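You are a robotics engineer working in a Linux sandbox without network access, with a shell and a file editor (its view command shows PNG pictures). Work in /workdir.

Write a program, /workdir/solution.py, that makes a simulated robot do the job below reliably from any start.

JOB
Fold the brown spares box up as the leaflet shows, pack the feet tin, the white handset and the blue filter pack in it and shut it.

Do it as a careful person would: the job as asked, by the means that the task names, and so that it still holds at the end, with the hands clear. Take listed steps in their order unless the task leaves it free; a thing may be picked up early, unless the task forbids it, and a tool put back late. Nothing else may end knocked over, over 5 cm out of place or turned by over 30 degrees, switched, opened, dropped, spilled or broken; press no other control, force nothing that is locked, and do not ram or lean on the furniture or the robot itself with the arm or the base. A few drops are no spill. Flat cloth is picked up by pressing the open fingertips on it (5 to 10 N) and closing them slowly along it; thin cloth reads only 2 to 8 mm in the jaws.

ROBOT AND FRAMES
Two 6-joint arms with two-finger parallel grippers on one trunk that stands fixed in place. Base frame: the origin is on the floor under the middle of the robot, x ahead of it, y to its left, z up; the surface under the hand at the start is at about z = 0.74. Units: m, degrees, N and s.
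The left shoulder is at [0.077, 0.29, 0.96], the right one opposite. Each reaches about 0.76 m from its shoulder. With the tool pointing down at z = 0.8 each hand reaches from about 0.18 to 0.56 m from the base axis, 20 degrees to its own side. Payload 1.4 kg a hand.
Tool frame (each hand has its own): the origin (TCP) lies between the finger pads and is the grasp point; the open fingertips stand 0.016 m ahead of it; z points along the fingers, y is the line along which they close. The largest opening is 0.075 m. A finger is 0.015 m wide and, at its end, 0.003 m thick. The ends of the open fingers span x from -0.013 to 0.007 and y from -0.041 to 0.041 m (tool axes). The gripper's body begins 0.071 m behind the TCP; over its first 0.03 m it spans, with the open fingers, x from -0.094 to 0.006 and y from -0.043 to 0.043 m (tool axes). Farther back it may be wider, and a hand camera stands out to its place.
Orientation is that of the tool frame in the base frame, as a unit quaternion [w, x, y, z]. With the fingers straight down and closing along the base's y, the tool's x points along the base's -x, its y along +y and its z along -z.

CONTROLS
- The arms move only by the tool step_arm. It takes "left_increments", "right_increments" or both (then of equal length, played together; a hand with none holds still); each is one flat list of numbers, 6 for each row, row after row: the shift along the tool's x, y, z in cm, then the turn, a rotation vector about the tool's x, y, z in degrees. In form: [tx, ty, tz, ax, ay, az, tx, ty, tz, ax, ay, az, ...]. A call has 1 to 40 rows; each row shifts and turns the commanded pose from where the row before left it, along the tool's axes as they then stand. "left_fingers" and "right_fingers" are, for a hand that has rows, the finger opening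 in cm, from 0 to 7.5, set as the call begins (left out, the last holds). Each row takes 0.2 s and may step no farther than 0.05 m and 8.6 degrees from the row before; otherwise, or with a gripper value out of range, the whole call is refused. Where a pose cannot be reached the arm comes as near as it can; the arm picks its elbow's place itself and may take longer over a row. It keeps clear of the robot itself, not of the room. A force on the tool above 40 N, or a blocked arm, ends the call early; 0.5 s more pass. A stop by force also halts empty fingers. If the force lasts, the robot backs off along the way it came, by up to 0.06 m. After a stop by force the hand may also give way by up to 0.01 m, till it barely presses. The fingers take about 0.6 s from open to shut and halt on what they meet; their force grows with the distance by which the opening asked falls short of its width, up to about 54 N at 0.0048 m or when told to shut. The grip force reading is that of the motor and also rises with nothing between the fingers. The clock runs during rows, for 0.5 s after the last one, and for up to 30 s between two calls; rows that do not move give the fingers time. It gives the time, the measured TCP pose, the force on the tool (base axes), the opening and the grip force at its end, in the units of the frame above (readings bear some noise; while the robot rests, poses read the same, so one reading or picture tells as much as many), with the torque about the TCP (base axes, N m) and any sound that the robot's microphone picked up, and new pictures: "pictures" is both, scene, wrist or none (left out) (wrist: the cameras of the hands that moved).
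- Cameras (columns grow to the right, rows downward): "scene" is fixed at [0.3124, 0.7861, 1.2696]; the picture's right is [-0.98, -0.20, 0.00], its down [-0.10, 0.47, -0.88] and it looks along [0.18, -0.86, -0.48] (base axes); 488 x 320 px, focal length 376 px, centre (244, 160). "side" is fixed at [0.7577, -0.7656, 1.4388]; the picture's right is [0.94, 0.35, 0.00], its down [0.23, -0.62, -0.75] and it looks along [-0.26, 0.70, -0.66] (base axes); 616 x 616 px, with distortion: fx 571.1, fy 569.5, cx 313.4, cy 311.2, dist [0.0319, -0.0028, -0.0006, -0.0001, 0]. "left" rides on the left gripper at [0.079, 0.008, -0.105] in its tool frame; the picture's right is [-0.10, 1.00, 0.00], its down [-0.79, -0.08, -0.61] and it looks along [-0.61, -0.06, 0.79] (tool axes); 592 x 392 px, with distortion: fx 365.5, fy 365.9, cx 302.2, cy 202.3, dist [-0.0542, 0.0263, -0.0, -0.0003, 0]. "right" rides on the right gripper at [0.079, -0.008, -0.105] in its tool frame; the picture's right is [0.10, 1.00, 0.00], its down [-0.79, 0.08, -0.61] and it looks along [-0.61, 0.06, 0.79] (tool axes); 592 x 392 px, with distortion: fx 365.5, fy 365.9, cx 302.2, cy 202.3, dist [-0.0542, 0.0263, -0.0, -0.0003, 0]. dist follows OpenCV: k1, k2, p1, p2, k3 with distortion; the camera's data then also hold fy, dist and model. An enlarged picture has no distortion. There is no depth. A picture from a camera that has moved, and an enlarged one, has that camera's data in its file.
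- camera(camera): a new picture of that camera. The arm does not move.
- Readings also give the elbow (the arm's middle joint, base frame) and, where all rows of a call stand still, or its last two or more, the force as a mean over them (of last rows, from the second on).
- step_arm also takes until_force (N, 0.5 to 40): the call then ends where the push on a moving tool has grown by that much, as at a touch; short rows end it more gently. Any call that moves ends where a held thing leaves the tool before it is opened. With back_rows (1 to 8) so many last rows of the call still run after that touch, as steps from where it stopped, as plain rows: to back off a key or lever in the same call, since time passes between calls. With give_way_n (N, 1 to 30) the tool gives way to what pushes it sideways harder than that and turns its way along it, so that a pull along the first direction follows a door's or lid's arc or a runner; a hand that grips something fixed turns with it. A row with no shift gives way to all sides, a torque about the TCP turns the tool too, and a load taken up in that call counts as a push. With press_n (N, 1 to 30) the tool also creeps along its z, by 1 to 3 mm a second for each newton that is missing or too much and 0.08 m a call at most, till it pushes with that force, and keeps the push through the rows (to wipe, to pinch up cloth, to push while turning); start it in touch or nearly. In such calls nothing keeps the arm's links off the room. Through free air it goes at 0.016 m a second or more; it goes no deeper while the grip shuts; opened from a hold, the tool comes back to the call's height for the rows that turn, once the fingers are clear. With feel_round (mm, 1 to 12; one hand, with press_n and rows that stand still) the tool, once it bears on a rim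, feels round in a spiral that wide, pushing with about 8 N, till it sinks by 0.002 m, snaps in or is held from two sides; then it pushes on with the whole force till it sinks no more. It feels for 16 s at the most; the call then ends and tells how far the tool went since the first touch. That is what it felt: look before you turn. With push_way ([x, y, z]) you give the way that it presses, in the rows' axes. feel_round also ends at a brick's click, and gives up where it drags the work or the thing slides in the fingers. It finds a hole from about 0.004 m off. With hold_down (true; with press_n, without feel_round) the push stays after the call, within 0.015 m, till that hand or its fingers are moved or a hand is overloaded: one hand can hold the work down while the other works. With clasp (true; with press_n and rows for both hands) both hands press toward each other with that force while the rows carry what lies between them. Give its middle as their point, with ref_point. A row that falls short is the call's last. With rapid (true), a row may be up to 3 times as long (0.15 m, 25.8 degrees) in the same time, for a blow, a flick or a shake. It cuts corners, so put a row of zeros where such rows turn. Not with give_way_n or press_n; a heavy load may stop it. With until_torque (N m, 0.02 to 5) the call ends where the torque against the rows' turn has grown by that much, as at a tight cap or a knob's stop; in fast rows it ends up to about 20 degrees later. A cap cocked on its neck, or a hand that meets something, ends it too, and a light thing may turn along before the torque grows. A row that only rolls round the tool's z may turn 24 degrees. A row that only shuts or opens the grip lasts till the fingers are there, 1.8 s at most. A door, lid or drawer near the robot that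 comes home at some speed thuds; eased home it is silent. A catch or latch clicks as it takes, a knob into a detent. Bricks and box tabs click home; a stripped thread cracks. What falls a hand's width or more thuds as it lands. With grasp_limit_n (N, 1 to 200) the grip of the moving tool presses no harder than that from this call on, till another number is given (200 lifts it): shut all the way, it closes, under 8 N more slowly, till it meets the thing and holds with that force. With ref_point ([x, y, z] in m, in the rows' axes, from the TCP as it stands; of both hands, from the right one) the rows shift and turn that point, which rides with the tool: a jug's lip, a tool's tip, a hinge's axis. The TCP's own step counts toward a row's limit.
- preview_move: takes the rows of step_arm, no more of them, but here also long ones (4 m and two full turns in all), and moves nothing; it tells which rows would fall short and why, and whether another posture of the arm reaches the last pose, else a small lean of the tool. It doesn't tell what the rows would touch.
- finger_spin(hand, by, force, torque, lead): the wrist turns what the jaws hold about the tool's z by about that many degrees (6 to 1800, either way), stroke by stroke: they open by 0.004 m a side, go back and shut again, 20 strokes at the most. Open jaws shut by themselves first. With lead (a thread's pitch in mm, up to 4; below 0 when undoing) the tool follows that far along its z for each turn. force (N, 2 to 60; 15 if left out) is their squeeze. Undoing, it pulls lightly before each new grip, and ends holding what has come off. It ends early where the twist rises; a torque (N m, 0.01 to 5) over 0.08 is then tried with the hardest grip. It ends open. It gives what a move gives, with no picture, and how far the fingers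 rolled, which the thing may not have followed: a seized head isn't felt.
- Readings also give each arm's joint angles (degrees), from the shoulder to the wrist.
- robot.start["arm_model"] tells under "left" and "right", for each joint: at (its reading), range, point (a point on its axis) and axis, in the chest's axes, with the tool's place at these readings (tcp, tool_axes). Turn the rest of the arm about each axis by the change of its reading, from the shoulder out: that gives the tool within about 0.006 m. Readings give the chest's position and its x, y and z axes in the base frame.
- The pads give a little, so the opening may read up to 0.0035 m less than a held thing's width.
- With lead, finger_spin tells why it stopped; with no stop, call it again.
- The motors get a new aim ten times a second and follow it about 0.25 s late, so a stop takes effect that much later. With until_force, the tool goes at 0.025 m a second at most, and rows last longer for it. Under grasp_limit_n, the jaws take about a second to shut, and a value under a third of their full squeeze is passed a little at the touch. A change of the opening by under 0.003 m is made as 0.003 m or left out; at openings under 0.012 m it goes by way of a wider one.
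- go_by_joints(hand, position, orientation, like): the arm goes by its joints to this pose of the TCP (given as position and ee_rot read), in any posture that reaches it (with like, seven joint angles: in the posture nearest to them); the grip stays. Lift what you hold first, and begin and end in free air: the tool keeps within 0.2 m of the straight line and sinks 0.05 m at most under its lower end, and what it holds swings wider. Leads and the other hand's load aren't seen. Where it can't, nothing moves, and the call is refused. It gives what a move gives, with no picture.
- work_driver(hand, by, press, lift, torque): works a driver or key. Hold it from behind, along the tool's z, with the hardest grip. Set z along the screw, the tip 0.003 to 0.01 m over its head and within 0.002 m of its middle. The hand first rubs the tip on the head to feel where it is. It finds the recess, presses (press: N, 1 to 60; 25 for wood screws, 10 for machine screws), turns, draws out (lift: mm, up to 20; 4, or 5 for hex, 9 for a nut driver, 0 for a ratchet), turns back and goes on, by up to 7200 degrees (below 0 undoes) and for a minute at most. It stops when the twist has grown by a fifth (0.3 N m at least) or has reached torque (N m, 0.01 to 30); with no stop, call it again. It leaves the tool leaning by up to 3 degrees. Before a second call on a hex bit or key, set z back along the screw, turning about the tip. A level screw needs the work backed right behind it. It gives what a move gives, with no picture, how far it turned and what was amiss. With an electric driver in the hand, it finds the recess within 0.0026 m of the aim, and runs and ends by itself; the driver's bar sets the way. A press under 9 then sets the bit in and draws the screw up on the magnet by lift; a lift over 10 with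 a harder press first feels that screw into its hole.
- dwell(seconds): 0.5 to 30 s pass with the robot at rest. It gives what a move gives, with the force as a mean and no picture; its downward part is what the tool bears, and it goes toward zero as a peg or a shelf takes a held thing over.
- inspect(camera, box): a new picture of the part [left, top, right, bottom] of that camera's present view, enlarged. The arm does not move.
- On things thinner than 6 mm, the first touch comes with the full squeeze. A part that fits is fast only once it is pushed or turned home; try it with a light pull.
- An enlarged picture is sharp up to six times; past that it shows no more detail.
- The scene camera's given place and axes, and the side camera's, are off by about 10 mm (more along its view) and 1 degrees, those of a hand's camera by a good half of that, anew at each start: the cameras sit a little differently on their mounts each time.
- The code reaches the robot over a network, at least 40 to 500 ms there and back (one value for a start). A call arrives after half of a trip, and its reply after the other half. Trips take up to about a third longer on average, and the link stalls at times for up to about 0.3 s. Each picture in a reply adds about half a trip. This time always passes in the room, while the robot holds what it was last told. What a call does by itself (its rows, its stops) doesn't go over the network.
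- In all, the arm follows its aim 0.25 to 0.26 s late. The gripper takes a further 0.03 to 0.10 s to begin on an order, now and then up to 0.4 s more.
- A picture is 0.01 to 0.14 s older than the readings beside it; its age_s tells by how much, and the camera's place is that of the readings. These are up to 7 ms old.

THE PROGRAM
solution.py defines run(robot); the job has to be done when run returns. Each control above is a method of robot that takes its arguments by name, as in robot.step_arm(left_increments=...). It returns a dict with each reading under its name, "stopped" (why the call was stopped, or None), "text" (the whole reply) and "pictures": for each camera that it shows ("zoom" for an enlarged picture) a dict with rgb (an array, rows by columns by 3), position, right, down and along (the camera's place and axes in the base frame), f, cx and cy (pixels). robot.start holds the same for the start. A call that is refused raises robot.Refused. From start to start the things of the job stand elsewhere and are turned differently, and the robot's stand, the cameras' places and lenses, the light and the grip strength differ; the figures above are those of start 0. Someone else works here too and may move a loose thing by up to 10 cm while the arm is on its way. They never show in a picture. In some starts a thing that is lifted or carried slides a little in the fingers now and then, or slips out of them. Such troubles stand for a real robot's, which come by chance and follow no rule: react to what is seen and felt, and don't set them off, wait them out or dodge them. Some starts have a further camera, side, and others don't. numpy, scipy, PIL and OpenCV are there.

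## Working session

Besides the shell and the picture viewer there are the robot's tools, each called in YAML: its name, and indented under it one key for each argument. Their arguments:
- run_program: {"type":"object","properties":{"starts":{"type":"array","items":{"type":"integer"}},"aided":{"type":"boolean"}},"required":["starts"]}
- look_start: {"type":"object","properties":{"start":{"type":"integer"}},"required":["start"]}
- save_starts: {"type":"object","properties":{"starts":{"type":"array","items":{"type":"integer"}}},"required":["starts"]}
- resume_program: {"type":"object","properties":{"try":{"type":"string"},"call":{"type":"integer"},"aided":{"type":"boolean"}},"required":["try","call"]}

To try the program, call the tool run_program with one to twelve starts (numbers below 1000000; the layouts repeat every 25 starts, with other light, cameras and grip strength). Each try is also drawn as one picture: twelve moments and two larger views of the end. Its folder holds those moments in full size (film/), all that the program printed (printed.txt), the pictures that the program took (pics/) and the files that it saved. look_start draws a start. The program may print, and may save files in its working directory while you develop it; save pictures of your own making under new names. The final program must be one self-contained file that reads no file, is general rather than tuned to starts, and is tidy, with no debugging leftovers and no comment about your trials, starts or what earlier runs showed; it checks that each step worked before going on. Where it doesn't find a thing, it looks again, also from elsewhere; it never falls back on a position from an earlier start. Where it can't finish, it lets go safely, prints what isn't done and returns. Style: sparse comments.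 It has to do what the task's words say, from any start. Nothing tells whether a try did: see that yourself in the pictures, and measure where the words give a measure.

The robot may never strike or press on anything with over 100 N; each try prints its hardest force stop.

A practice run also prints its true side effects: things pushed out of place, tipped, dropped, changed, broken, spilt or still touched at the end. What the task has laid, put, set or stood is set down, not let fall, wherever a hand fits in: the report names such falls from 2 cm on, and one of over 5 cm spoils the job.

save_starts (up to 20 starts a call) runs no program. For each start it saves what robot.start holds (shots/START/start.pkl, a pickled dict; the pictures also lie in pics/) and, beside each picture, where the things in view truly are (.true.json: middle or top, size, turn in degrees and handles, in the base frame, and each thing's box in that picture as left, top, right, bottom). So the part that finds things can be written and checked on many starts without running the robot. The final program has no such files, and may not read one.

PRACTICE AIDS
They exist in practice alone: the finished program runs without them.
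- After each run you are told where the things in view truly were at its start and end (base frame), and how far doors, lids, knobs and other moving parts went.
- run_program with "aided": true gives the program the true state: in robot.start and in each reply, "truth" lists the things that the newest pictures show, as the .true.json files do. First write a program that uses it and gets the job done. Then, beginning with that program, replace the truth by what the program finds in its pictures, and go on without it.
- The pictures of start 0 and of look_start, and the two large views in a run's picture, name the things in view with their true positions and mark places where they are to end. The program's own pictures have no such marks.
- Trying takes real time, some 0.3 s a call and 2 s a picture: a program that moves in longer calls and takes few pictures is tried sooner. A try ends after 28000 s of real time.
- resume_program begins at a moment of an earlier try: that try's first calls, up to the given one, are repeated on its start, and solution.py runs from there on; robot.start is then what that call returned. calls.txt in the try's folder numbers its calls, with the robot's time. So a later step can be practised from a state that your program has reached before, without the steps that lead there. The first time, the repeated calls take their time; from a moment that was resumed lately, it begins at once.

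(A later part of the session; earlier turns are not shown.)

```bash
cd /workdir; ls; wc -l src/*.py solution.py; cmp solution.py old/solution_062.py && echo same
```

```text
__pycache__
exp
old
pics
runs
shots
solution.py
src
start0
tools
view
   205 src/10_kin.py
   174 src/20_motion.py
   124 src/30_plan.py
   114 src/40_box.py
   271 src/50_sight.py
   172 src/55_table.py
   222 src/60_work.py
   171 src/65_move.py
   365 src/70_fold.py
   147 src/75_order.py
   108 src/80_job.py
    17 src/90_run.py
  2090 solution.py
  4180 total
same
```

```bash
cd /workdir; cat src/20_motion.py src/40_box.py
```

```text
# ---------------------------------------------------------------- motion

STIFFNESS = vec(75, 75, 75, 20, 11, 11)
DROOP = np.radians([0, 0.12, 0.25, 0, 0, 0])
NO_PUSH = np.zeros(6)


def joint_load(hand, q, push):
    """The joint torques that give a force and a torque at the fingertips."""
    points, axes, p, _ = chain(hand, q)
    return np.cross(axes, p - points) @ push[:3] + axes @ push[3:]


class Arms:
    """Moves both tools along true paths, leading each joint by its friction."""

    def __init__(self, robot):
        self.robot = robot
        self.reading = robot.start
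        self.cal = {h: np.zeros(len(ARM_SIGMA)) for h in HANDS}
        self.command = {h: self.read_pose(h) for h in HANDS}
        self.way = {h: np.zeros(6) for h in HANDS}
        self.goal = {h: None for h in HANDS}
        self.aimed = {h: self.joints(h) for h in HANDS}
        self.leading = {h: np.zeros(6) for h in HANDS}
        self.adrift = set(HANDS)
        self.heard = ""

    def read_pose(self, hand):
        return chain(hand, self.joints(hand))[2:]

    def joints(self, hand):
        """The joint readings, refined by the finer position reading."""
        a = self.reading[hand + "_joint angles"]
        side = HANDS[hand]
        q = np.radians([-side * a[0], a[1], a[3], a[4], side * (a[5] - 90), -side * a[6]])
        points, axes, p, R = chain(hand, q)
        J = np.cross(axes, p - points)
        return q + J @ np.linalg.solve(J.T @ J, self.reading[hand + "_position"] + R @ TIP - p)

    def pose(self, hand):
        q = self.joints(hand)
        if self.goal[hand]:
            q = q - SAG * joint_load(hand, q, self.goal[hand][2])
        return true_pose(hand, q, self.cal[hand], self.way[hand])

    def standing(self, hand):
        return self.goal[hand] or (*self.pose(hand), NO_PUSH)

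    def opening(self, hand):
        return 1000 * self.reading[hand + "_gripper_width"]

    def grip(self, hand):
        return self.reading[hand + "_finger_force"]

    def send(self, commands, holding=False, preview=False, **options):
        """Plays equally long lists of commanded poses, split to fit the limits of a row.

        Unless the jaws are meant to be holding something, it goes on when a panel leaves them.
        """
        rows = {h: [] for h in commands}
        ends = []
        last = {h: self.command[h] for h in commands}
        for i in range(len(next(iter(commands.values())))):
            parts = int(max(max(np.linalg.norm(c[i][0] - last[h][0]) / 0.045,
                                np.linalg.norm(log_rot(last[h][1].T @ c[i][1])) / 0.145)
                            for h, c in commands.items())) + 1
            first = dict(last)
            for k in range(1, parts + 1):
                for h, c in commands.items():
                    (p0, R0), (p, R) = last[h], between(first[h], c[i], k / parts)
                    shift = R0.T @ (p - R @ TIP - p0 + R0 @ TIP)
                    rows[h].append(np.r_[100 * shift, np.degrees(log_rot(R0.T @ R))])
                    last[h] = (p, R)
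                ends.append(dict(last))
        for i in range(0, len(ends), 40):
            before = {h: self.joints(h) for h in HANDS}
            call = {h + "_increments": np.ravel(r[i:i + 40]).tolist() for h, r in rows.items()}
            if preview and "fall short" in self.robot.preview_move(**call)["text"]:
                self.goal.update(dict.fromkeys(commands))
                raise Hindered("the way is out of reach")
            self.reading = self.robot.step_arm(**call, **options)
            self.heard += self.reading.get("heard") or ""
            self.command.update(ends[min(i + 40, len(ends)) - 1])
            for h in HANDS:
                self.way[h] = np.clip(self.way[h] + (self.joints(h) - before[h]) / PLAY, -1, 1)
                trail = solve_joints(h, *self.command[h]) - self.joints(h)
                sliding = np.abs(trail) > 0.6 * friction_band(h, self.joints(h))
                moved = np.abs(self.joints(h) - before[h]) > 0.003
                self.way[h] = np.where(sliding & moved, np.sign(trail), self.way[h])
            stop = self.reading["stopped"]
            why = stop or "".join(f"{key}: {text}" for key, text in self.reading.items() if "out of reach" in key)
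            if why:
                halted, aims = list(HANDS if stop else commands), dict(self.command)
                self.command.update({h: self.read_pose(h) for h in halted})
                self.adrift.update(halted)
                if holding or "left the tool" not in why:
                    self.goal.update(dict.fromkeys(halted))
                    raise Hindered(why)
                row = re.search(r"row (\d+)", why)
                remaining = ends[i + (int(row[1]) if row else 40):] + 2 * ends[-1:]
                self.send({h: [end.get(h, aims[h]) for end in remaining] for h in HANDS}, True, **options)
                return

    def lead(self, hand, pose, push):
        """The command that makes the soft joints reach a pose and push with a force."""
        q = motor_joints(hand, pose, self.cal[hand])
        nearest = true_pose(hand, np.clip(q, JOINT_LOW, JOINT_HIGH), self.cal[hand])
        if np.linalg.norm(nearest[0] - pose[0]) > 0.022:
            raise Hindered(f"a pose is out of the {hand} hand's reach")
        moving = np.abs(q - self.aimed[hand]) > 0.001
        self.leading[hand] = np.where(moving, np.sign(q - self.aimed[hand]), self.leading[hand])
        self.aimed[hand] = np.where(moving, q, self.aimed[hand])
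        aim = (q + self.leading[hand] * (0.85 * friction_band(hand, q) + PLAY) - DROOP
               + joint_load(hand, q, push) * (1 / STIFFNESS + SAG))
        return chain(hand, np.clip(aim, JOINT_LOW + 0.03, JOINT_HIGH - 0.03))[2:]

    def anchor(self, hand):
        """The command drifts as rows add up and is lost at a stop; this sets it afresh."""
        p, R = self.command[hand]
        try:
            self.reading = self.robot.go_by_joints(
                hand=hand, position=(p - R @ TIP).tolist(),
                orientation=np.roll(Rotation.from_matrix(R).as_quat(), 1).tolist(),
                like=list(self.reading[hand + "_joint angles"]))
        except self.robot.Refused:
            return
        self.adrift.discard(hand)

    def travel(self, goals, load=((0, 0, 0),), **options):
        """Goes through free air by the joints, keeping the load's points (in the tool's axes) from dipping."""
        def lowest(pose):
            return pose[0][2] + (load @ pose[1][2]).min()

        paths = {}
        for h, goal in goals.items():
            if h in self.adrift:
                self.anchor(h)
            ends = self.standing(h), goal
            q0, q1 = (motor_joints(h, pose[:2], self.cal[h]) for pose in ends)
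            floor = min(*map(lowest, ends), TABLE + 0.1)
            poses = [true_pose(h, q0 + t * (q1 - q0), self.cal[h]) for t in (0.2, 0.4, 0.6, 0.8)]
            paths[h] = [raised(pose, max(floor - lowest(pose), 0)) for pose in poses] + [goal]
        self.move(paths, step=0.04, turn=8, **options)

    def bear(self, hand, push, pose=None, **options):
        """Pushes from where the hand stands, or from a pose close by."""
        pose = (pose or self.pose(hand))[:2]
        self.goal[hand] = (*pose, self.standing(hand)[2])
        self.aimed[hand] = motor_joints(hand, pose, self.cal[hand])
        self.leading[hand] = np.zeros(6)
        self.move({hand: [(*pose, np.r_[push, 0, 0, 0][:6])]}, **options)

    def move(self, paths, step=0.03, turn=6.0, rest=1, fingers=None, **options):
        """Moves each hand through its waypoints (point, axes[, push]); the hands share the legs."""
        commands = {h: [] for h in paths}
        last = {h: self.standing(h) for h in paths}
        for i in range(max(len(w) for w in paths.values())):
            to = {h: (*w[min(i, len(w) - 1)], NO_PUSH)[:3] for h, w in paths.items()}
            n = int(max(max(np.linalg.norm(to[h][0] - last[h][0]) / step,
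                            np.degrees(np.linalg.norm(log_rot(last[h][1].T @ to[h][1]))) / turn,
                            (np.linalg.norm(to[h][2][:3]) - np.linalg.norm(last[h][2][:3])) / 2.5)
                        for h in paths)) + 1
            for h in paths:
                for t in np.arange(1, n + 1) / n:
                    push = last[h][2] + t * (to[h][2] - last[h][2])
                    commands[h].append(self.lead(h, between(last[h], to[h], t), push))
            last = to
        self.goal.update(last)
        options.update({h + "_fingers": float(np.clip(fingers, 0, 75)) / 10
                        for h in paths if fingers is not None})
        self.send({h: c + c[-1:] * rest for h, c in commands.items()}, **options)


# ---------------------------------------------------------------- the box
# Box axes, in mm from the middle of its base: y toward the lid, x toward the robot.

NEAR, FAR, BACK, FRONT = 1, -1, 1, -1
HALF, WALL, RIDGE, INNER, LID, FLAP, WING = 86.5, 45.1, 6.7, 44.0, 163.0, 36.7, 36.8
CARD, EAR_HINGE, WING_HINGE = 3.0, 83.2, 82.1


class Panel:
    """A convex piece of the blank, with points along its rim."""

    def __init__(self, parent, hinge, out, corners):
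        self.parent, self.hinge, self.axis = parent, vec(*hinge, 0), cross(vec(*out, 0), UP)
        self.corners = np.array([vec(*c, 0) for c in corners])
        sides = np.roll(self.corners, -1, 0) - self.corners
        normals = np.array([unit(cross(side, UP)) for side in sides])
        self.normals = normals * np.sign(normals[0] @ (self.corners[0] - self.corners.mean(0)))
        self.offsets = (self.normals * self.corners).sum(1)
        counts = (np.linalg.norm(sides, axis=1) / 5).astype(int)
        rim = [(corner + side * (i + 0.8) / (count + 0.6), normal)
               for corner, side, normal, count in zip(self.corners, sides, self.normals, counts)
               for i in range(count)]
        self.rim, self.outward = np.array(rim).transpose(1, 0, 2)


def make_panels():
    def strip(parent, y, length, near_width, far_width):
        corners = [(-near_width, y), (near_width, y), (far_width, y + length), (-far_width, y + length)]
        return Panel(parent, (0, y), (0, np.sign(length)), corners)

    panels = {"base": strip(None, -HALF, 2 * HALF, HALF, HALF),
              "front": strip("base", -HALF, -WALL, 88, 88),
              "ridge": strip("front", -HALF - WALL, -RIDGE, 84, 84),
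              "inner": strip("ridge", -HALF - WALL - RIDGE, -INNER, 83.5, 80.8),
              "back": strip("base", HALF, WALL, HALF, HALF),
              "lid": strip("back", HALF + WALL, LID, WING_HINGE, WING_HINGE),
              "flap": strip("lid", HALF + WALL + LID, FLAP, 76.8, 65.4)}
    wing = [(WING_HINGE, 137.8), (96.3, 142.7), (107.3, 157), (118.9, 178), (118.9, 273.7), (WING_HINGE, 288)]
    for k in (NEAR, FAR):
        side = [(HALF, -EAR_HINGE), (HALF + WALL, -EAR_HINGE), (HALF + WALL, EAR_HINGE), (HALF, EAR_HINGE)]
        panels["side", k] = Panel("base", (k * HALF, 0), (k, 0), np.multiply(side, (k, 1)))
        panels["wing", k] = Panel("lid", (k * WING_HINGE, 0), (k, 0), np.multiply(wing, (k, 1)))
        tab = [(31.5, -182.3), (63.5, -182.3), (63.5, -185), (31.5, -185)]
        panels["tab", k] = Panel("inner", tab[0], (0, -1), np.multiply(tab, (k, 1)))
        for end, tip in ((FRONT, 143.2), (BACK, 135.1)):
            ear = [(89.9, EAR_HINGE), (129.7, EAR_HINGE), (129.7, tip - 19.3), (119.6, tip), (89.9, tip)]
            panels["ear", k, end] = Panel(("side", k), (0, end * EAR_HINGE), (0, end),
                                          np.multiply(ear, (k, end)))
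    return panels


PANELS = make_panels()


def box_frame(x, y, heading, mirror):
    """The box's axes when its lid lies toward heading (in radians)."""
    along = rot(2, heading)[:, 0]
    return Frame(vec(x, y, TABLE), mirror * cross(along, UP), along)


def carried_by(names):
    """These panels and all that hang on them."""
    names = list(names)
    for name, panel in PANELS.items():
        if panel.parent in names and name not in names:
            names.append(name)
    return names


def foldable(name, angle):
    """Whether a crease can come to rest at this angle."""
    return (-55 if name[0] == "ear" else -2) <= angle <= (115 if name[0] == "ear" or name == "inner" else 100)


class Shape:
    """The blank with its creases folded by the given angles."""

    def __init__(self, angles):
        self.places = {}
        for name, panel in PANELS.items():
            R, t = self.places.get(panel.parent, (np.eye(3), UP * CARD / 2))
            turn = exp_rot(np.radians(angles[name]) * panel.axis)
            self.places[name] = R @ turn, t + R @ (panel.hinge - turn @ panel.hinge)

    def rim(self, names=PANELS):
        """Rim points, their outward directions and their panels' normals."""
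        parts = []
        for name in names:
            (R, t), panel = self.places[name], PANELS[name]
            parts.append([panel.rim @ R.T + t, panel.outward @ R.T, 0 * panel.rim + R[:, 2]])
        return np.concatenate(parts, axis=1)

    def depth(self, eye, points):
        """How far beyond each point the line of sight first meets the card."""
        nearest = np.full(len(points), np.inf)
        for name, (R, t) in self.places.items():
            origin, rays = (eye - t) @ R, (points - eye) @ R
            share = -origin[2] / (rays[:, 2] + 1e-9)
            hits = origin + share[:, None] * rays
            inside = (hits @ PANELS[name].normals.T < PANELS[name].offsets + 1).all(1) & (share > 0)
            nearest = np.where(inside, np.minimum(nearest, share), nearest)
        return (nearest - 1) * np.linalg.norm(points - eye, axis=1)

    def outline(self, eye, names=PANELS):
        """Rim points as seen from eye, the way out from each, and which lie against table or card."""
        points, outward, normals = self.rim(names)
        aside = np.cross(np.cross(normals, outward), eye - points)
        aside *= (np.sign((aside * outward).sum(1)) / np.linalg.norm(aside, axis=1))[:, None]
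        points = points + CARD / 2 * normals * np.sign((aside * normals).sum(1))[:, None]
        probes = np.concatenate([points + 1.5 * aside, points + 4.5 * aside])
        beyond = self.depth(eye, probes).reshape(2, -1).min(0)
        return points, aside, np.isinf(beyond), np.isfinite(beyond) & (beyond > 6)
```

```bash
cd /workdir; cat src/55_table.py src/60_work.py
```

```text
# ---------------------------------------------------------------- the table and the loose things

def level_grid(low, high, step, z):
    x, y = np.mgrid[low[0]:high[0]:step, low[1]:high[1]:step]
    return np.stack([x, y, np.full_like(x, z)], -1)


def mosaic(views, points, seen_in):
    """The mean of what the views show at the points, by how sharply each sees them, and that weight."""
    total, weights = 0.0, 1e-6
    for view in views:
        eye = view.place()[0]
        clear = np.float32(view.sample(view.clear, view.pixels(points)) > 0.99)
        weight = clear * (0.3 * (eye[2] - TABLE) / ((points - eye) ** 2).sum(-1)) ** 2
        total, weights = total + weight * seen_in(view, points, clear), weights + weight
    return np.float32(total / weights), weights


def signed_distance(mask):
    outside, inside = (cv2.distanceTransform(np.uint8(m), cv2.DIST_L2, 5) for m in (~mask, mask))
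    return np.minimum(outside, 999) - inside


class Table:
    """A map of the table's top and of the cloth that lies about on it."""

    LOW, HIGH, CELL = vec(0.1, -0.65), vec(0.85, 0.6), 0.003

    def __init__(self, views):
        self.points = level_grid(self.LOW, self.HIGH, self.CELL, TABLE)
        light, _ = mosaic(views, self.points, lambda v, p, _: v.sample(v.colours, v.pixels(p))[..., 0])
        x, y = self.points[:, 0, 0], self.points[0, :, 1]
        profile = np.median(light[x < 0.45][:, np.abs(y) < 0.25], axis=1)
        self.edge = x[1 + np.argmax(profile[2:] - profile[:-2])]
        top, _ = mosaic(views, self.points, lambda v, p, _: v.sample(v.table + v.card + v.cloth, v.pixels(p)))
        top = cv2.morphologyEx(np.uint8(top > 0.6), cv2.MORPH_CLOSE, np.ones((25, 25))) > 0
        self.inland = self.CELL * signed_distance(~top | (x < self.edge)[:, None])
        self.cloth = np.zeros(top.shape, bool)
        self.update(views, True)

    def update(self, views, stirred):
        """Maps the cloth anew; it can have spread only to where it was stirred."""
        cloth, weight = mosaic(views, self.points, lambda v, p, _: v.sample(v.cloth, v.pixels(p + 0.007 * UP)))
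        cloth = np.uint8(np.where(weight > 0.1, (cloth > 0.75) & (self.cloth | stirred), self.cloth))
        outlines = cv2.findContours(cv2.morphologyEx(cloth, cv2.MORPH_OPEN, np.ones((3, 3))),
                                    cv2.RETR_EXTERNAL, cv2.CHAIN_APPROX_SIMPLE)[0]
        self.cloth = cv2.drawContours(0 * cloth, [o for o in outlines if cv2.contourArea(o) > 40], -1, 1, -1) > 0
        self.off_cloth = self.CELL * signed_distance(self.cloth)
        tops = (self.points + np.clip(0.015 - self.off_cloth, 0, 0.06)[..., None] * UP)[::5, ::5]
        self.heaps = tops[self.off_cloth[::5, ::5] < -0.008]

    def off(self, *groups):
        """A map of the distance from the convex hulls of groups of points."""
        covered = np.zeros(self.cloth.shape, np.uint8)
        for points in groups:
            cells = np.int32(((points[:, 1::-1] - self.LOW[::-1]) / self.CELL).round())
            cv2.fillConvexPoly(covered, cv2.convexHull(cells), 1)
        return self.CELL * signed_distance(covered > 0)

    def at(self, field, points):
        cells = np.clip(((points[..., :2] - self.LOW) / self.CELL).round(), 0, np.subtract(field.shape, 1))
        return field[tuple(np.moveaxis(cells.astype(int), -1, 0))]


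class Thing:
    """Something to be packed. Its axes are u along it and v across, in mm; slot is its place in the box."""

    symmetry, round, grip = 180, False, 20

    def __init__(self):
        self.place, self.packed = None, False

    def pattern(self, u, v):
        """The look of the top, and where that counts."""
        raise NotImplementedError

    def shade(self, light, warm):
        return light

    def seen_in(self, view, points, clear):
        """The local contrast at the height of the top, and where the colour could be this thing's."""
        light, warm, _ = view.sample(view.colours, view.pixels(points + UP * self.size[2] / 1000)).transpose(2, 0, 1)
        shade, spread = self.shade(light, warm), 0.03 / (points[1, 0, 0] - points[0, 0, 0])
        mean = cv2.GaussianBlur(shade * clear, (0, 0), spread) / (cv2.GaussianBlur(clear, (0, 0), spread) + 1e-4)
        return np.stack([shade - mean, band(warm, -0.3, 0.24, 0.1)])

    def match(self, views, table, centre, reach, step, turns):
        half = int(np.hypot(*self.size[:2]) / 2000 / step + 0.008 / step)
        points = level_grid(centre - reach - half * step, centre + reach + half * step, step, TABLE)
        (image, likely), weight = mosaic(views, points, self.seen_in)
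        covered = np.float32(np.minimum(weight / 0.03, 1) * (table.at(table.inland, points) > -0.012))
        x, y = 1000 * step * (np.mgrid[-3 * half - 1:3 * half + 2, -3 * half - 1:3 * half + 2] / 3)
        best = (0.0, None)
        for turn in turns:
            pattern, mask = (cv2.resize(np.float32(part), None, fx=1 / 3, fy=1 / 3, interpolation=cv2.INTER_AREA)
                             for part in self.pattern(x * cosd(turn) + y * sind(turn), y * cosd(turn) - x * sind(turn)))
            mask /= mask.sum()
            pattern -= (pattern * mask).sum()
            spread = cv2.filter2D(image ** 2, -1, mask) - cv2.filter2D(image, -1, mask) ** 2 + 0.06 ** 2
            score = cv2.filter2D(image, -1, pattern * mask) / np.sqrt(spread * (pattern ** 2 * mask).sum())
            score *= cv2.filter2D(likely, -1, mask) * cv2.filter2D(covered, -1, mask) ** 2
            score *= (np.abs(points[..., :2] - centre) < reach).all(-1)
            cell = np.unravel_index(np.argmax(score), score.shape)
            if score[cell] > best[0]:
                best = score[cell], vec(*points[cell][:2], turn)
        return best

    def find(self, views, table, reach=None, least=0.62):
        """Looks for it on the whole table or round its last place, which is kept if it is not seen."""
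        if not views:
            return False
        area = (self.place[:2], reach) if reach else (vec(0.5, 0), vec(0.32, 0.58))
        score, place = self.match(views, table, *area, 0.0025, range(0, self.symmetry, 9))
        if score > 0.6 * least:
            score, place = self.match(views, table, place[:2], 0.01, 0.001, place[2] + np.arange(-7.5, 8, 1.5))
        if score > least:
            self.place = place
        return score > least

    def frame(self, place=None):
        x, y, turn = self.place if place is None else place
        axes = rot(2, np.radians(turn))
        return Frame(vec(x, y, TABLE), axes[:, 0], axes[:, 1])

    def corners(self):
        return vec((1, 1, 2), (1, -1, 2), (-1, -1, 2), (-1, 1, 2)) / 2

    def outline(self, place=None):
        """Points round its top."""
        corners = self.frame(place).world(self.corners() * self.size)
        return np.concatenate(np.linspace(corners, np.roll(corners, 1, 0), 4, endpoint=False))


class Tin(Thing):
    name, size, slot = "feet tin", vec(55, 55, 24), (-30, -25, 0)
    round = True

    def pattern(self, u, v):
        return (np.abs(u) < 20.5) & (np.abs(v) < 8.5), np.hypot(u, v) < 26

    def shade(self, light, warm):
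        return 0.5 * light + 2 * warm

    def corners(self):
        return np.array([(*polar(0.5, angle), 1) for angle in range(0, 360, 30)])


class Handset(Thing):
    name, size, slot = "white handset", vec(115, 38, 17), (0, 43, 0)
    symmetry = 360

    def pattern(self, u, v):
        keys = np.min([np.hypot(u - at, np.abs(v) - 9) for at in (-43.5, -29.5, -15.5, 42.5)], axis=0)
        return (keys > 4.3) & (np.hypot(u - 10.5, v) > 11), (np.abs(u) < 53) & (np.abs(v) < 16)


class Pack(Thing):
    name, size, slot = "blue filter pack", vec(70, 45, 20), (41, -27, 90)
    grip = 9

    def pattern(self, u, v):
        beyond = np.maximum(np.abs(u) - 35, np.abs(v) - 22.5)
        return beyond < 0, beyond < 7

    def seen_in(self, view, points, clear):
        """What is blue both at the height of its top and of its foot is its plan."""
        letters = np.ones((2 * int(0.004 / (points[1, 0, 0] - points[0, 0, 0])) + 1,) * 2)
        blue = [cv2.morphologyEx(band(view.sample(view.colours, view.pixels(points + UP * z))[..., 1], -9, -0.6, 0.45),
                                 cv2.MORPH_CLOSE, letters) for z in (0, self.size[2] / 1000)]
        return np.stack([np.minimum(*blue), np.ones_like(clear)])


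# ---------------------------------------------------------------- working at the table

# Places of the left hand (x, y, z, heading, lean, toward) that show the table and the arm's errors.
SURVEY = ((0.30, 0.20, 0.95, 70, 0, 0), (0.34, 0.18, 0.85, 40, 30, 90), (0.33, 0.35, 0.87, 30, 35, -100),
          (0.27, 0.15, 0.85, 25, 30, -85), (0.36, 0.21, 0.85, 5, 30, 70), (0.38, 0.28, 0.95, 0, 10, 0),
          (0.30, 0.25, 0.95, -50, 0, 0), (0.27, 0.16, 0.85, -60, 35, -125), (0.31, 0.31, 0.86, -80, 30, -55),
          (0.29, 0.20, 0.92, -100, 30, 5), (0.42, 0.23, 0.87, -125, 35, 15), (0.36, 0.13, 0.85, -125, 30, -70),
          (0.30, 0.30, 0.95, -100, 0, 0))
# Spots that the left camera searches for a thing; those of the right one lie opposite.
SEARCH = ((0.66, 0.22), (0.66, 0.42), (0.38, 0.42), (0.42, 0.1))
EYE, SIGHT = vec(0.078, 0, -0.121), unit((-0.45, 0, 0.9))
HARD = 200


def other(hand):
    return "left" if hand == "right" else "right"


def nearer_hand(point):
    return "left" if point[1] > 0 else "right"


class Worker:
    """Looks, plans and moves."""

    def __init__(self, robot):
        self.arms, self.box, self.table = Arms(robot), Box(), None
        self.things = self.tin, _, _ = Tin(), Handset(), Pack()
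        self.rng = np.random.default_rng(0)
        self.balances, self.retries = {}, 0

    @property
    def front_hand(self):
        return "left" if self.box.mirror > 0 else "right"

    @property
    def back_hand(self):
        return other(self.front_hand)

    def newest_views(self, hands):
        views = [View(self.arms, hand, self.arms.reading["pictures"][hand]) for hand in hands]
        for view in views:
            if self.table:
                view.balance(*self.balances[view.hand])
                view.mind_floor(self.table.edge)
        return views

    def views_from(self, poses):
        try:
            self.arms.travel(poses, fingers=75, rest=2, pictures="wrist")
        except Hindered as why:
            print(f"looking: {why}")
            self.clear()
            return []
        return self.newest_views(poses)

    def survey(self):
        """Finds the blank and calibrates both arms on its outline."""
        for _ in range(3):
            views = []
            for x, y, z, heading, lean, toward in SURVEY:
                views += self.views_from({hand: (vec(x, k * y, z), tool_axes(k * heading, lean, k * toward))
                                          for hand, k in HANDS.items()})
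            for hand in HANDS:
                self.balances[hand] = camera_balance([view for view in views if view.hand == hand])
            for view in views:
                view.balance(*self.balances[view.hand])
            if self.box.discover(views, self.arms):
                break
        else:
            raise Failed("finding the flat box")
        self.table = Table(views)
        for thing in self.things:
            thing.find(views, self.table)
        return views

    def aim(self, hand, focus, heading, distance):
        """A pose that shows the focus in the upper part of the hand's picture, clear of the fingers."""
        def pose(c):
            R = tool_axes(c.heading, c.lean, bearing(focus - arm_base(hand)))
            return focus - R @ (c.distance * SIGHT + EYE), R

        return pose(choose(self.arms, self.table.heaps,
                           lambda c: [{hand: ([pose(c)], 75)}, 1000 * (pose(c)[0][2] - TABLE) - 85],
                           dict(heading=(heading - 60, heading, heading + 60, 20), lean=(-30, 0, 45, 10),
                                distance=(distance - 0.05, distance, distance + 0.15, 10)), self.rng))

    def look(self, creases=(), hoped=None):
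        """Finds the box again from both sides, measures these creases and notes what lies about."""
        box, before = self.box, (self.box.place, dict(self.box.angles))
        lid_up = "back" in creases or box.angles["back"] > 10
        behind = 255 if lid_up else 200 if set(creases) & set(carried_by(["lid"])) else 120
        frame = box_frame(*np.clip(box.place[:2], (0.36, -0.2), (0.48, 0.2)), -box.mirror * np.pi / 2, box.mirror)
        packed = {thing: box.frame.local(thing.frame().origin) for thing in self.things if thing.packed}
        views = []
        for turn, shift, enough in ((0, 0.024, 0.75), (20, 0.16, 0.4), (-20, 0.16, 0.3)):
            for pair in (((-55, -95), (behind, 80 if lid_up else 50)), ((-150, -60), (265, 65))):
                views += self.views_from({hand: self.aim(hand, frame.at(0, y), box.mirror * (heading + turn), 0.35)
                                          for hand, (y, heading) in zip((self.front_hand, self.back_hand), pair)})
            views = views[-4:] if turn < 0 else views
            box.place = before[0]
            box.angles.update(before[1])
            box.follow(views, creases, hoped, shift)
            if box.agreement(views) > enough:
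                break
        else:
            raise Failed("finding the box again")
        for hand in HANDS:
            self.arms.anchor(hand)
        for thing, at in packed.items():
            thing.place[:2] = box.frame.world(at)[:2]
        for thing in self.things:
            if thing.place is not None:
                thing.find(views, self.table, 0.04 if thing.packed else 0.11, 0.76)
        return views

    def rest(self, hand):
        """Takes a hand out of the other's way."""
        if self.arms.pose(hand)[0][1] * HANDS[hand] < 0.3:
            self.arms.travel({hand: (vec(0.33, 0.35 * HANDS[hand], 0.93), tool_axes(-40 * HANDS[hand]))}, rest=0)

    def views_of(self, hand, spot, distance, turn=0.0):
        focus = vec(*spot[:2], TABLE)
        self.rest(other(hand))
        return self.views_from({hand: self.aim(hand, focus, bearing(focus - arm_base(hand)) + turn, distance)})

    def locate(self, thing):
        """Looks for a thing where it last lay, then all over the table."""
        for turn in (0, -40, 40):
            if thing.place is not None:
                if thing.find(self.views_of(nearer_hand(thing.place), thing.place, 0.29, turn), self.table, 0.11):
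                    return
            views = [view for hand, k in HANDS.items() for x, y in SEARCH
                     for view in self.views_of(hand, (x, k * y), 0.35, k * turn)]
            if thing.find(views, self.table):
                return
        raise Failed(f"finding the {thing.name}")

    def plan(self, stages, least=-10, **ranges):
        choice = choose(self.arms, self.table.heaps, stages, ranges, self.rng)
        if choice.room < least:
            raise Cramped("the hands have no room there")
        return choice

    def plan_held(self, work, avoid=None, press=18, height=CARD, **ranges):
        """Plans the (poses, opening) of one hand while the other presses on the card."""
        frame = self.box.frame

        def stages(c):
            c.hold = frame.pose(c.hold_x, c.hold_y, height - 1, c.hold_heading, c.hold_lean_x, c.hold_lean_y,
                                push=(0, 0, -press))
            yield {c.hand: work(c), other(c.hand): ([c.hold], c.spread)}
            if abs(c.hold_y) < HALF:
                yield room_in_box(frame, c.hold, 0) + 14
            if avoid is not None:
                yield room_from(avoid, c.hold)

        holds = dict(hold_x=(-25, 0, 45, 2), hold_heading=(60, 180, 300, 1), hold_lean_x=(-30, 0, 10, 3),
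                     hold_lean_y=(-35, 0, 35, 3), spread={0: 0})
        return self.plan(stages, **{**holds, **ranges})

    def go(self, hand, *poses, **options):
        self.arms.move({hand: list(poses)}, **options)

    def home_in(self, hand, pose, bias, **options):
        """Reaches a pose against a level spring by aiming beyond it; gives the bias that this took."""
        for tries in (2, 1, 0):
            self.go(hand, (pose[0] + bias, *pose[1:]), step=0.008, rest=2, **options)
            miss = pose[0] - self.arms.pose(hand)[0]
            if not tries or np.linalg.norm(miss[:2]) < 0.003:
                return bias
            bias = np.clip(bias + (0.9, 0.9, 0) * np.clip(miss, -0.007, 0.007), -0.016, 0.016)

    def squeeze(self, hand, opening, force=HARD):
        self.go(hand, self.arms.standing(hand), fingers=opening, grasp_limit_n=force, rest=2)

    def hold_down(self, c):
        holder = other(c.hand)
        meeting = {holder: ([raised(c.hold, 0.1), c.hold[:2]], c.spread), c.hand: ([self.arms.standing(c.hand)], 75)}
        if tightness(self.arms, [], meeting) < 5:
            self.rest(c.hand)
        self.arms.travel({holder: raised(c.hold, 0.1)}, fingers=c.spread, grasp_limit_n=HARD, rest=0)
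        self.go(holder, raised(c.hold, 0.012), step=0.02, rest=0)
        self.go(holder, c.hold[:2], step=0.005)
        self.arms.bear(holder, c.hold[2])

    def begin_held(self, c, start, opening):
        """Presses the card down with one hand and brings the other to its start."""
        self.hold_down(c)
        self.arms.travel({c.hand: start}, fingers=opening, grasp_limit_n=HARD, rest=0)

    def withdraw(self, hand):
        """Lets go and lifts the hand clear of the work."""
        arms = self.arms
        for backing in (0.3, 0.0, 0.6, 0.3):
            p, R = arms.pose(hand)
            height = max(TABLE + 0.1 - p[2], 0.0)
            if height < 0.01 and arms.goal[hand]:
                return
            try:
                arms.bear(hand, NO_PUSH)
                if arms.opening(hand) > 1.5:
                    self.go(hand, arms.standing(hand), fingers=arms.opening(hand) + 30, rest=2)
                back = p - backing * height * R[:, 2]
                self.go(hand, (back, R), (vec(*back[:2], p[2] + height), R), rest=0)
                return
            except Hindered:
                continue

    def clear(self):
        """Frees both hands, the one that holds the work down last."""
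        arms = self.arms
        for hand in sorted(HANDS, key=lambda h: -arms.standing(h)[2][2]):
            self.withdraw(hand)
            p, R = arms.pose(hand)
            if np.linalg.norm(p - arms.pose(other(hand))[0]) < 0.25:
                try:
                    self.go(hand, (p + (0, 0.07 * HANDS[hand], 0.01), R), rest=0)
                except Hindered:
                    continue
```

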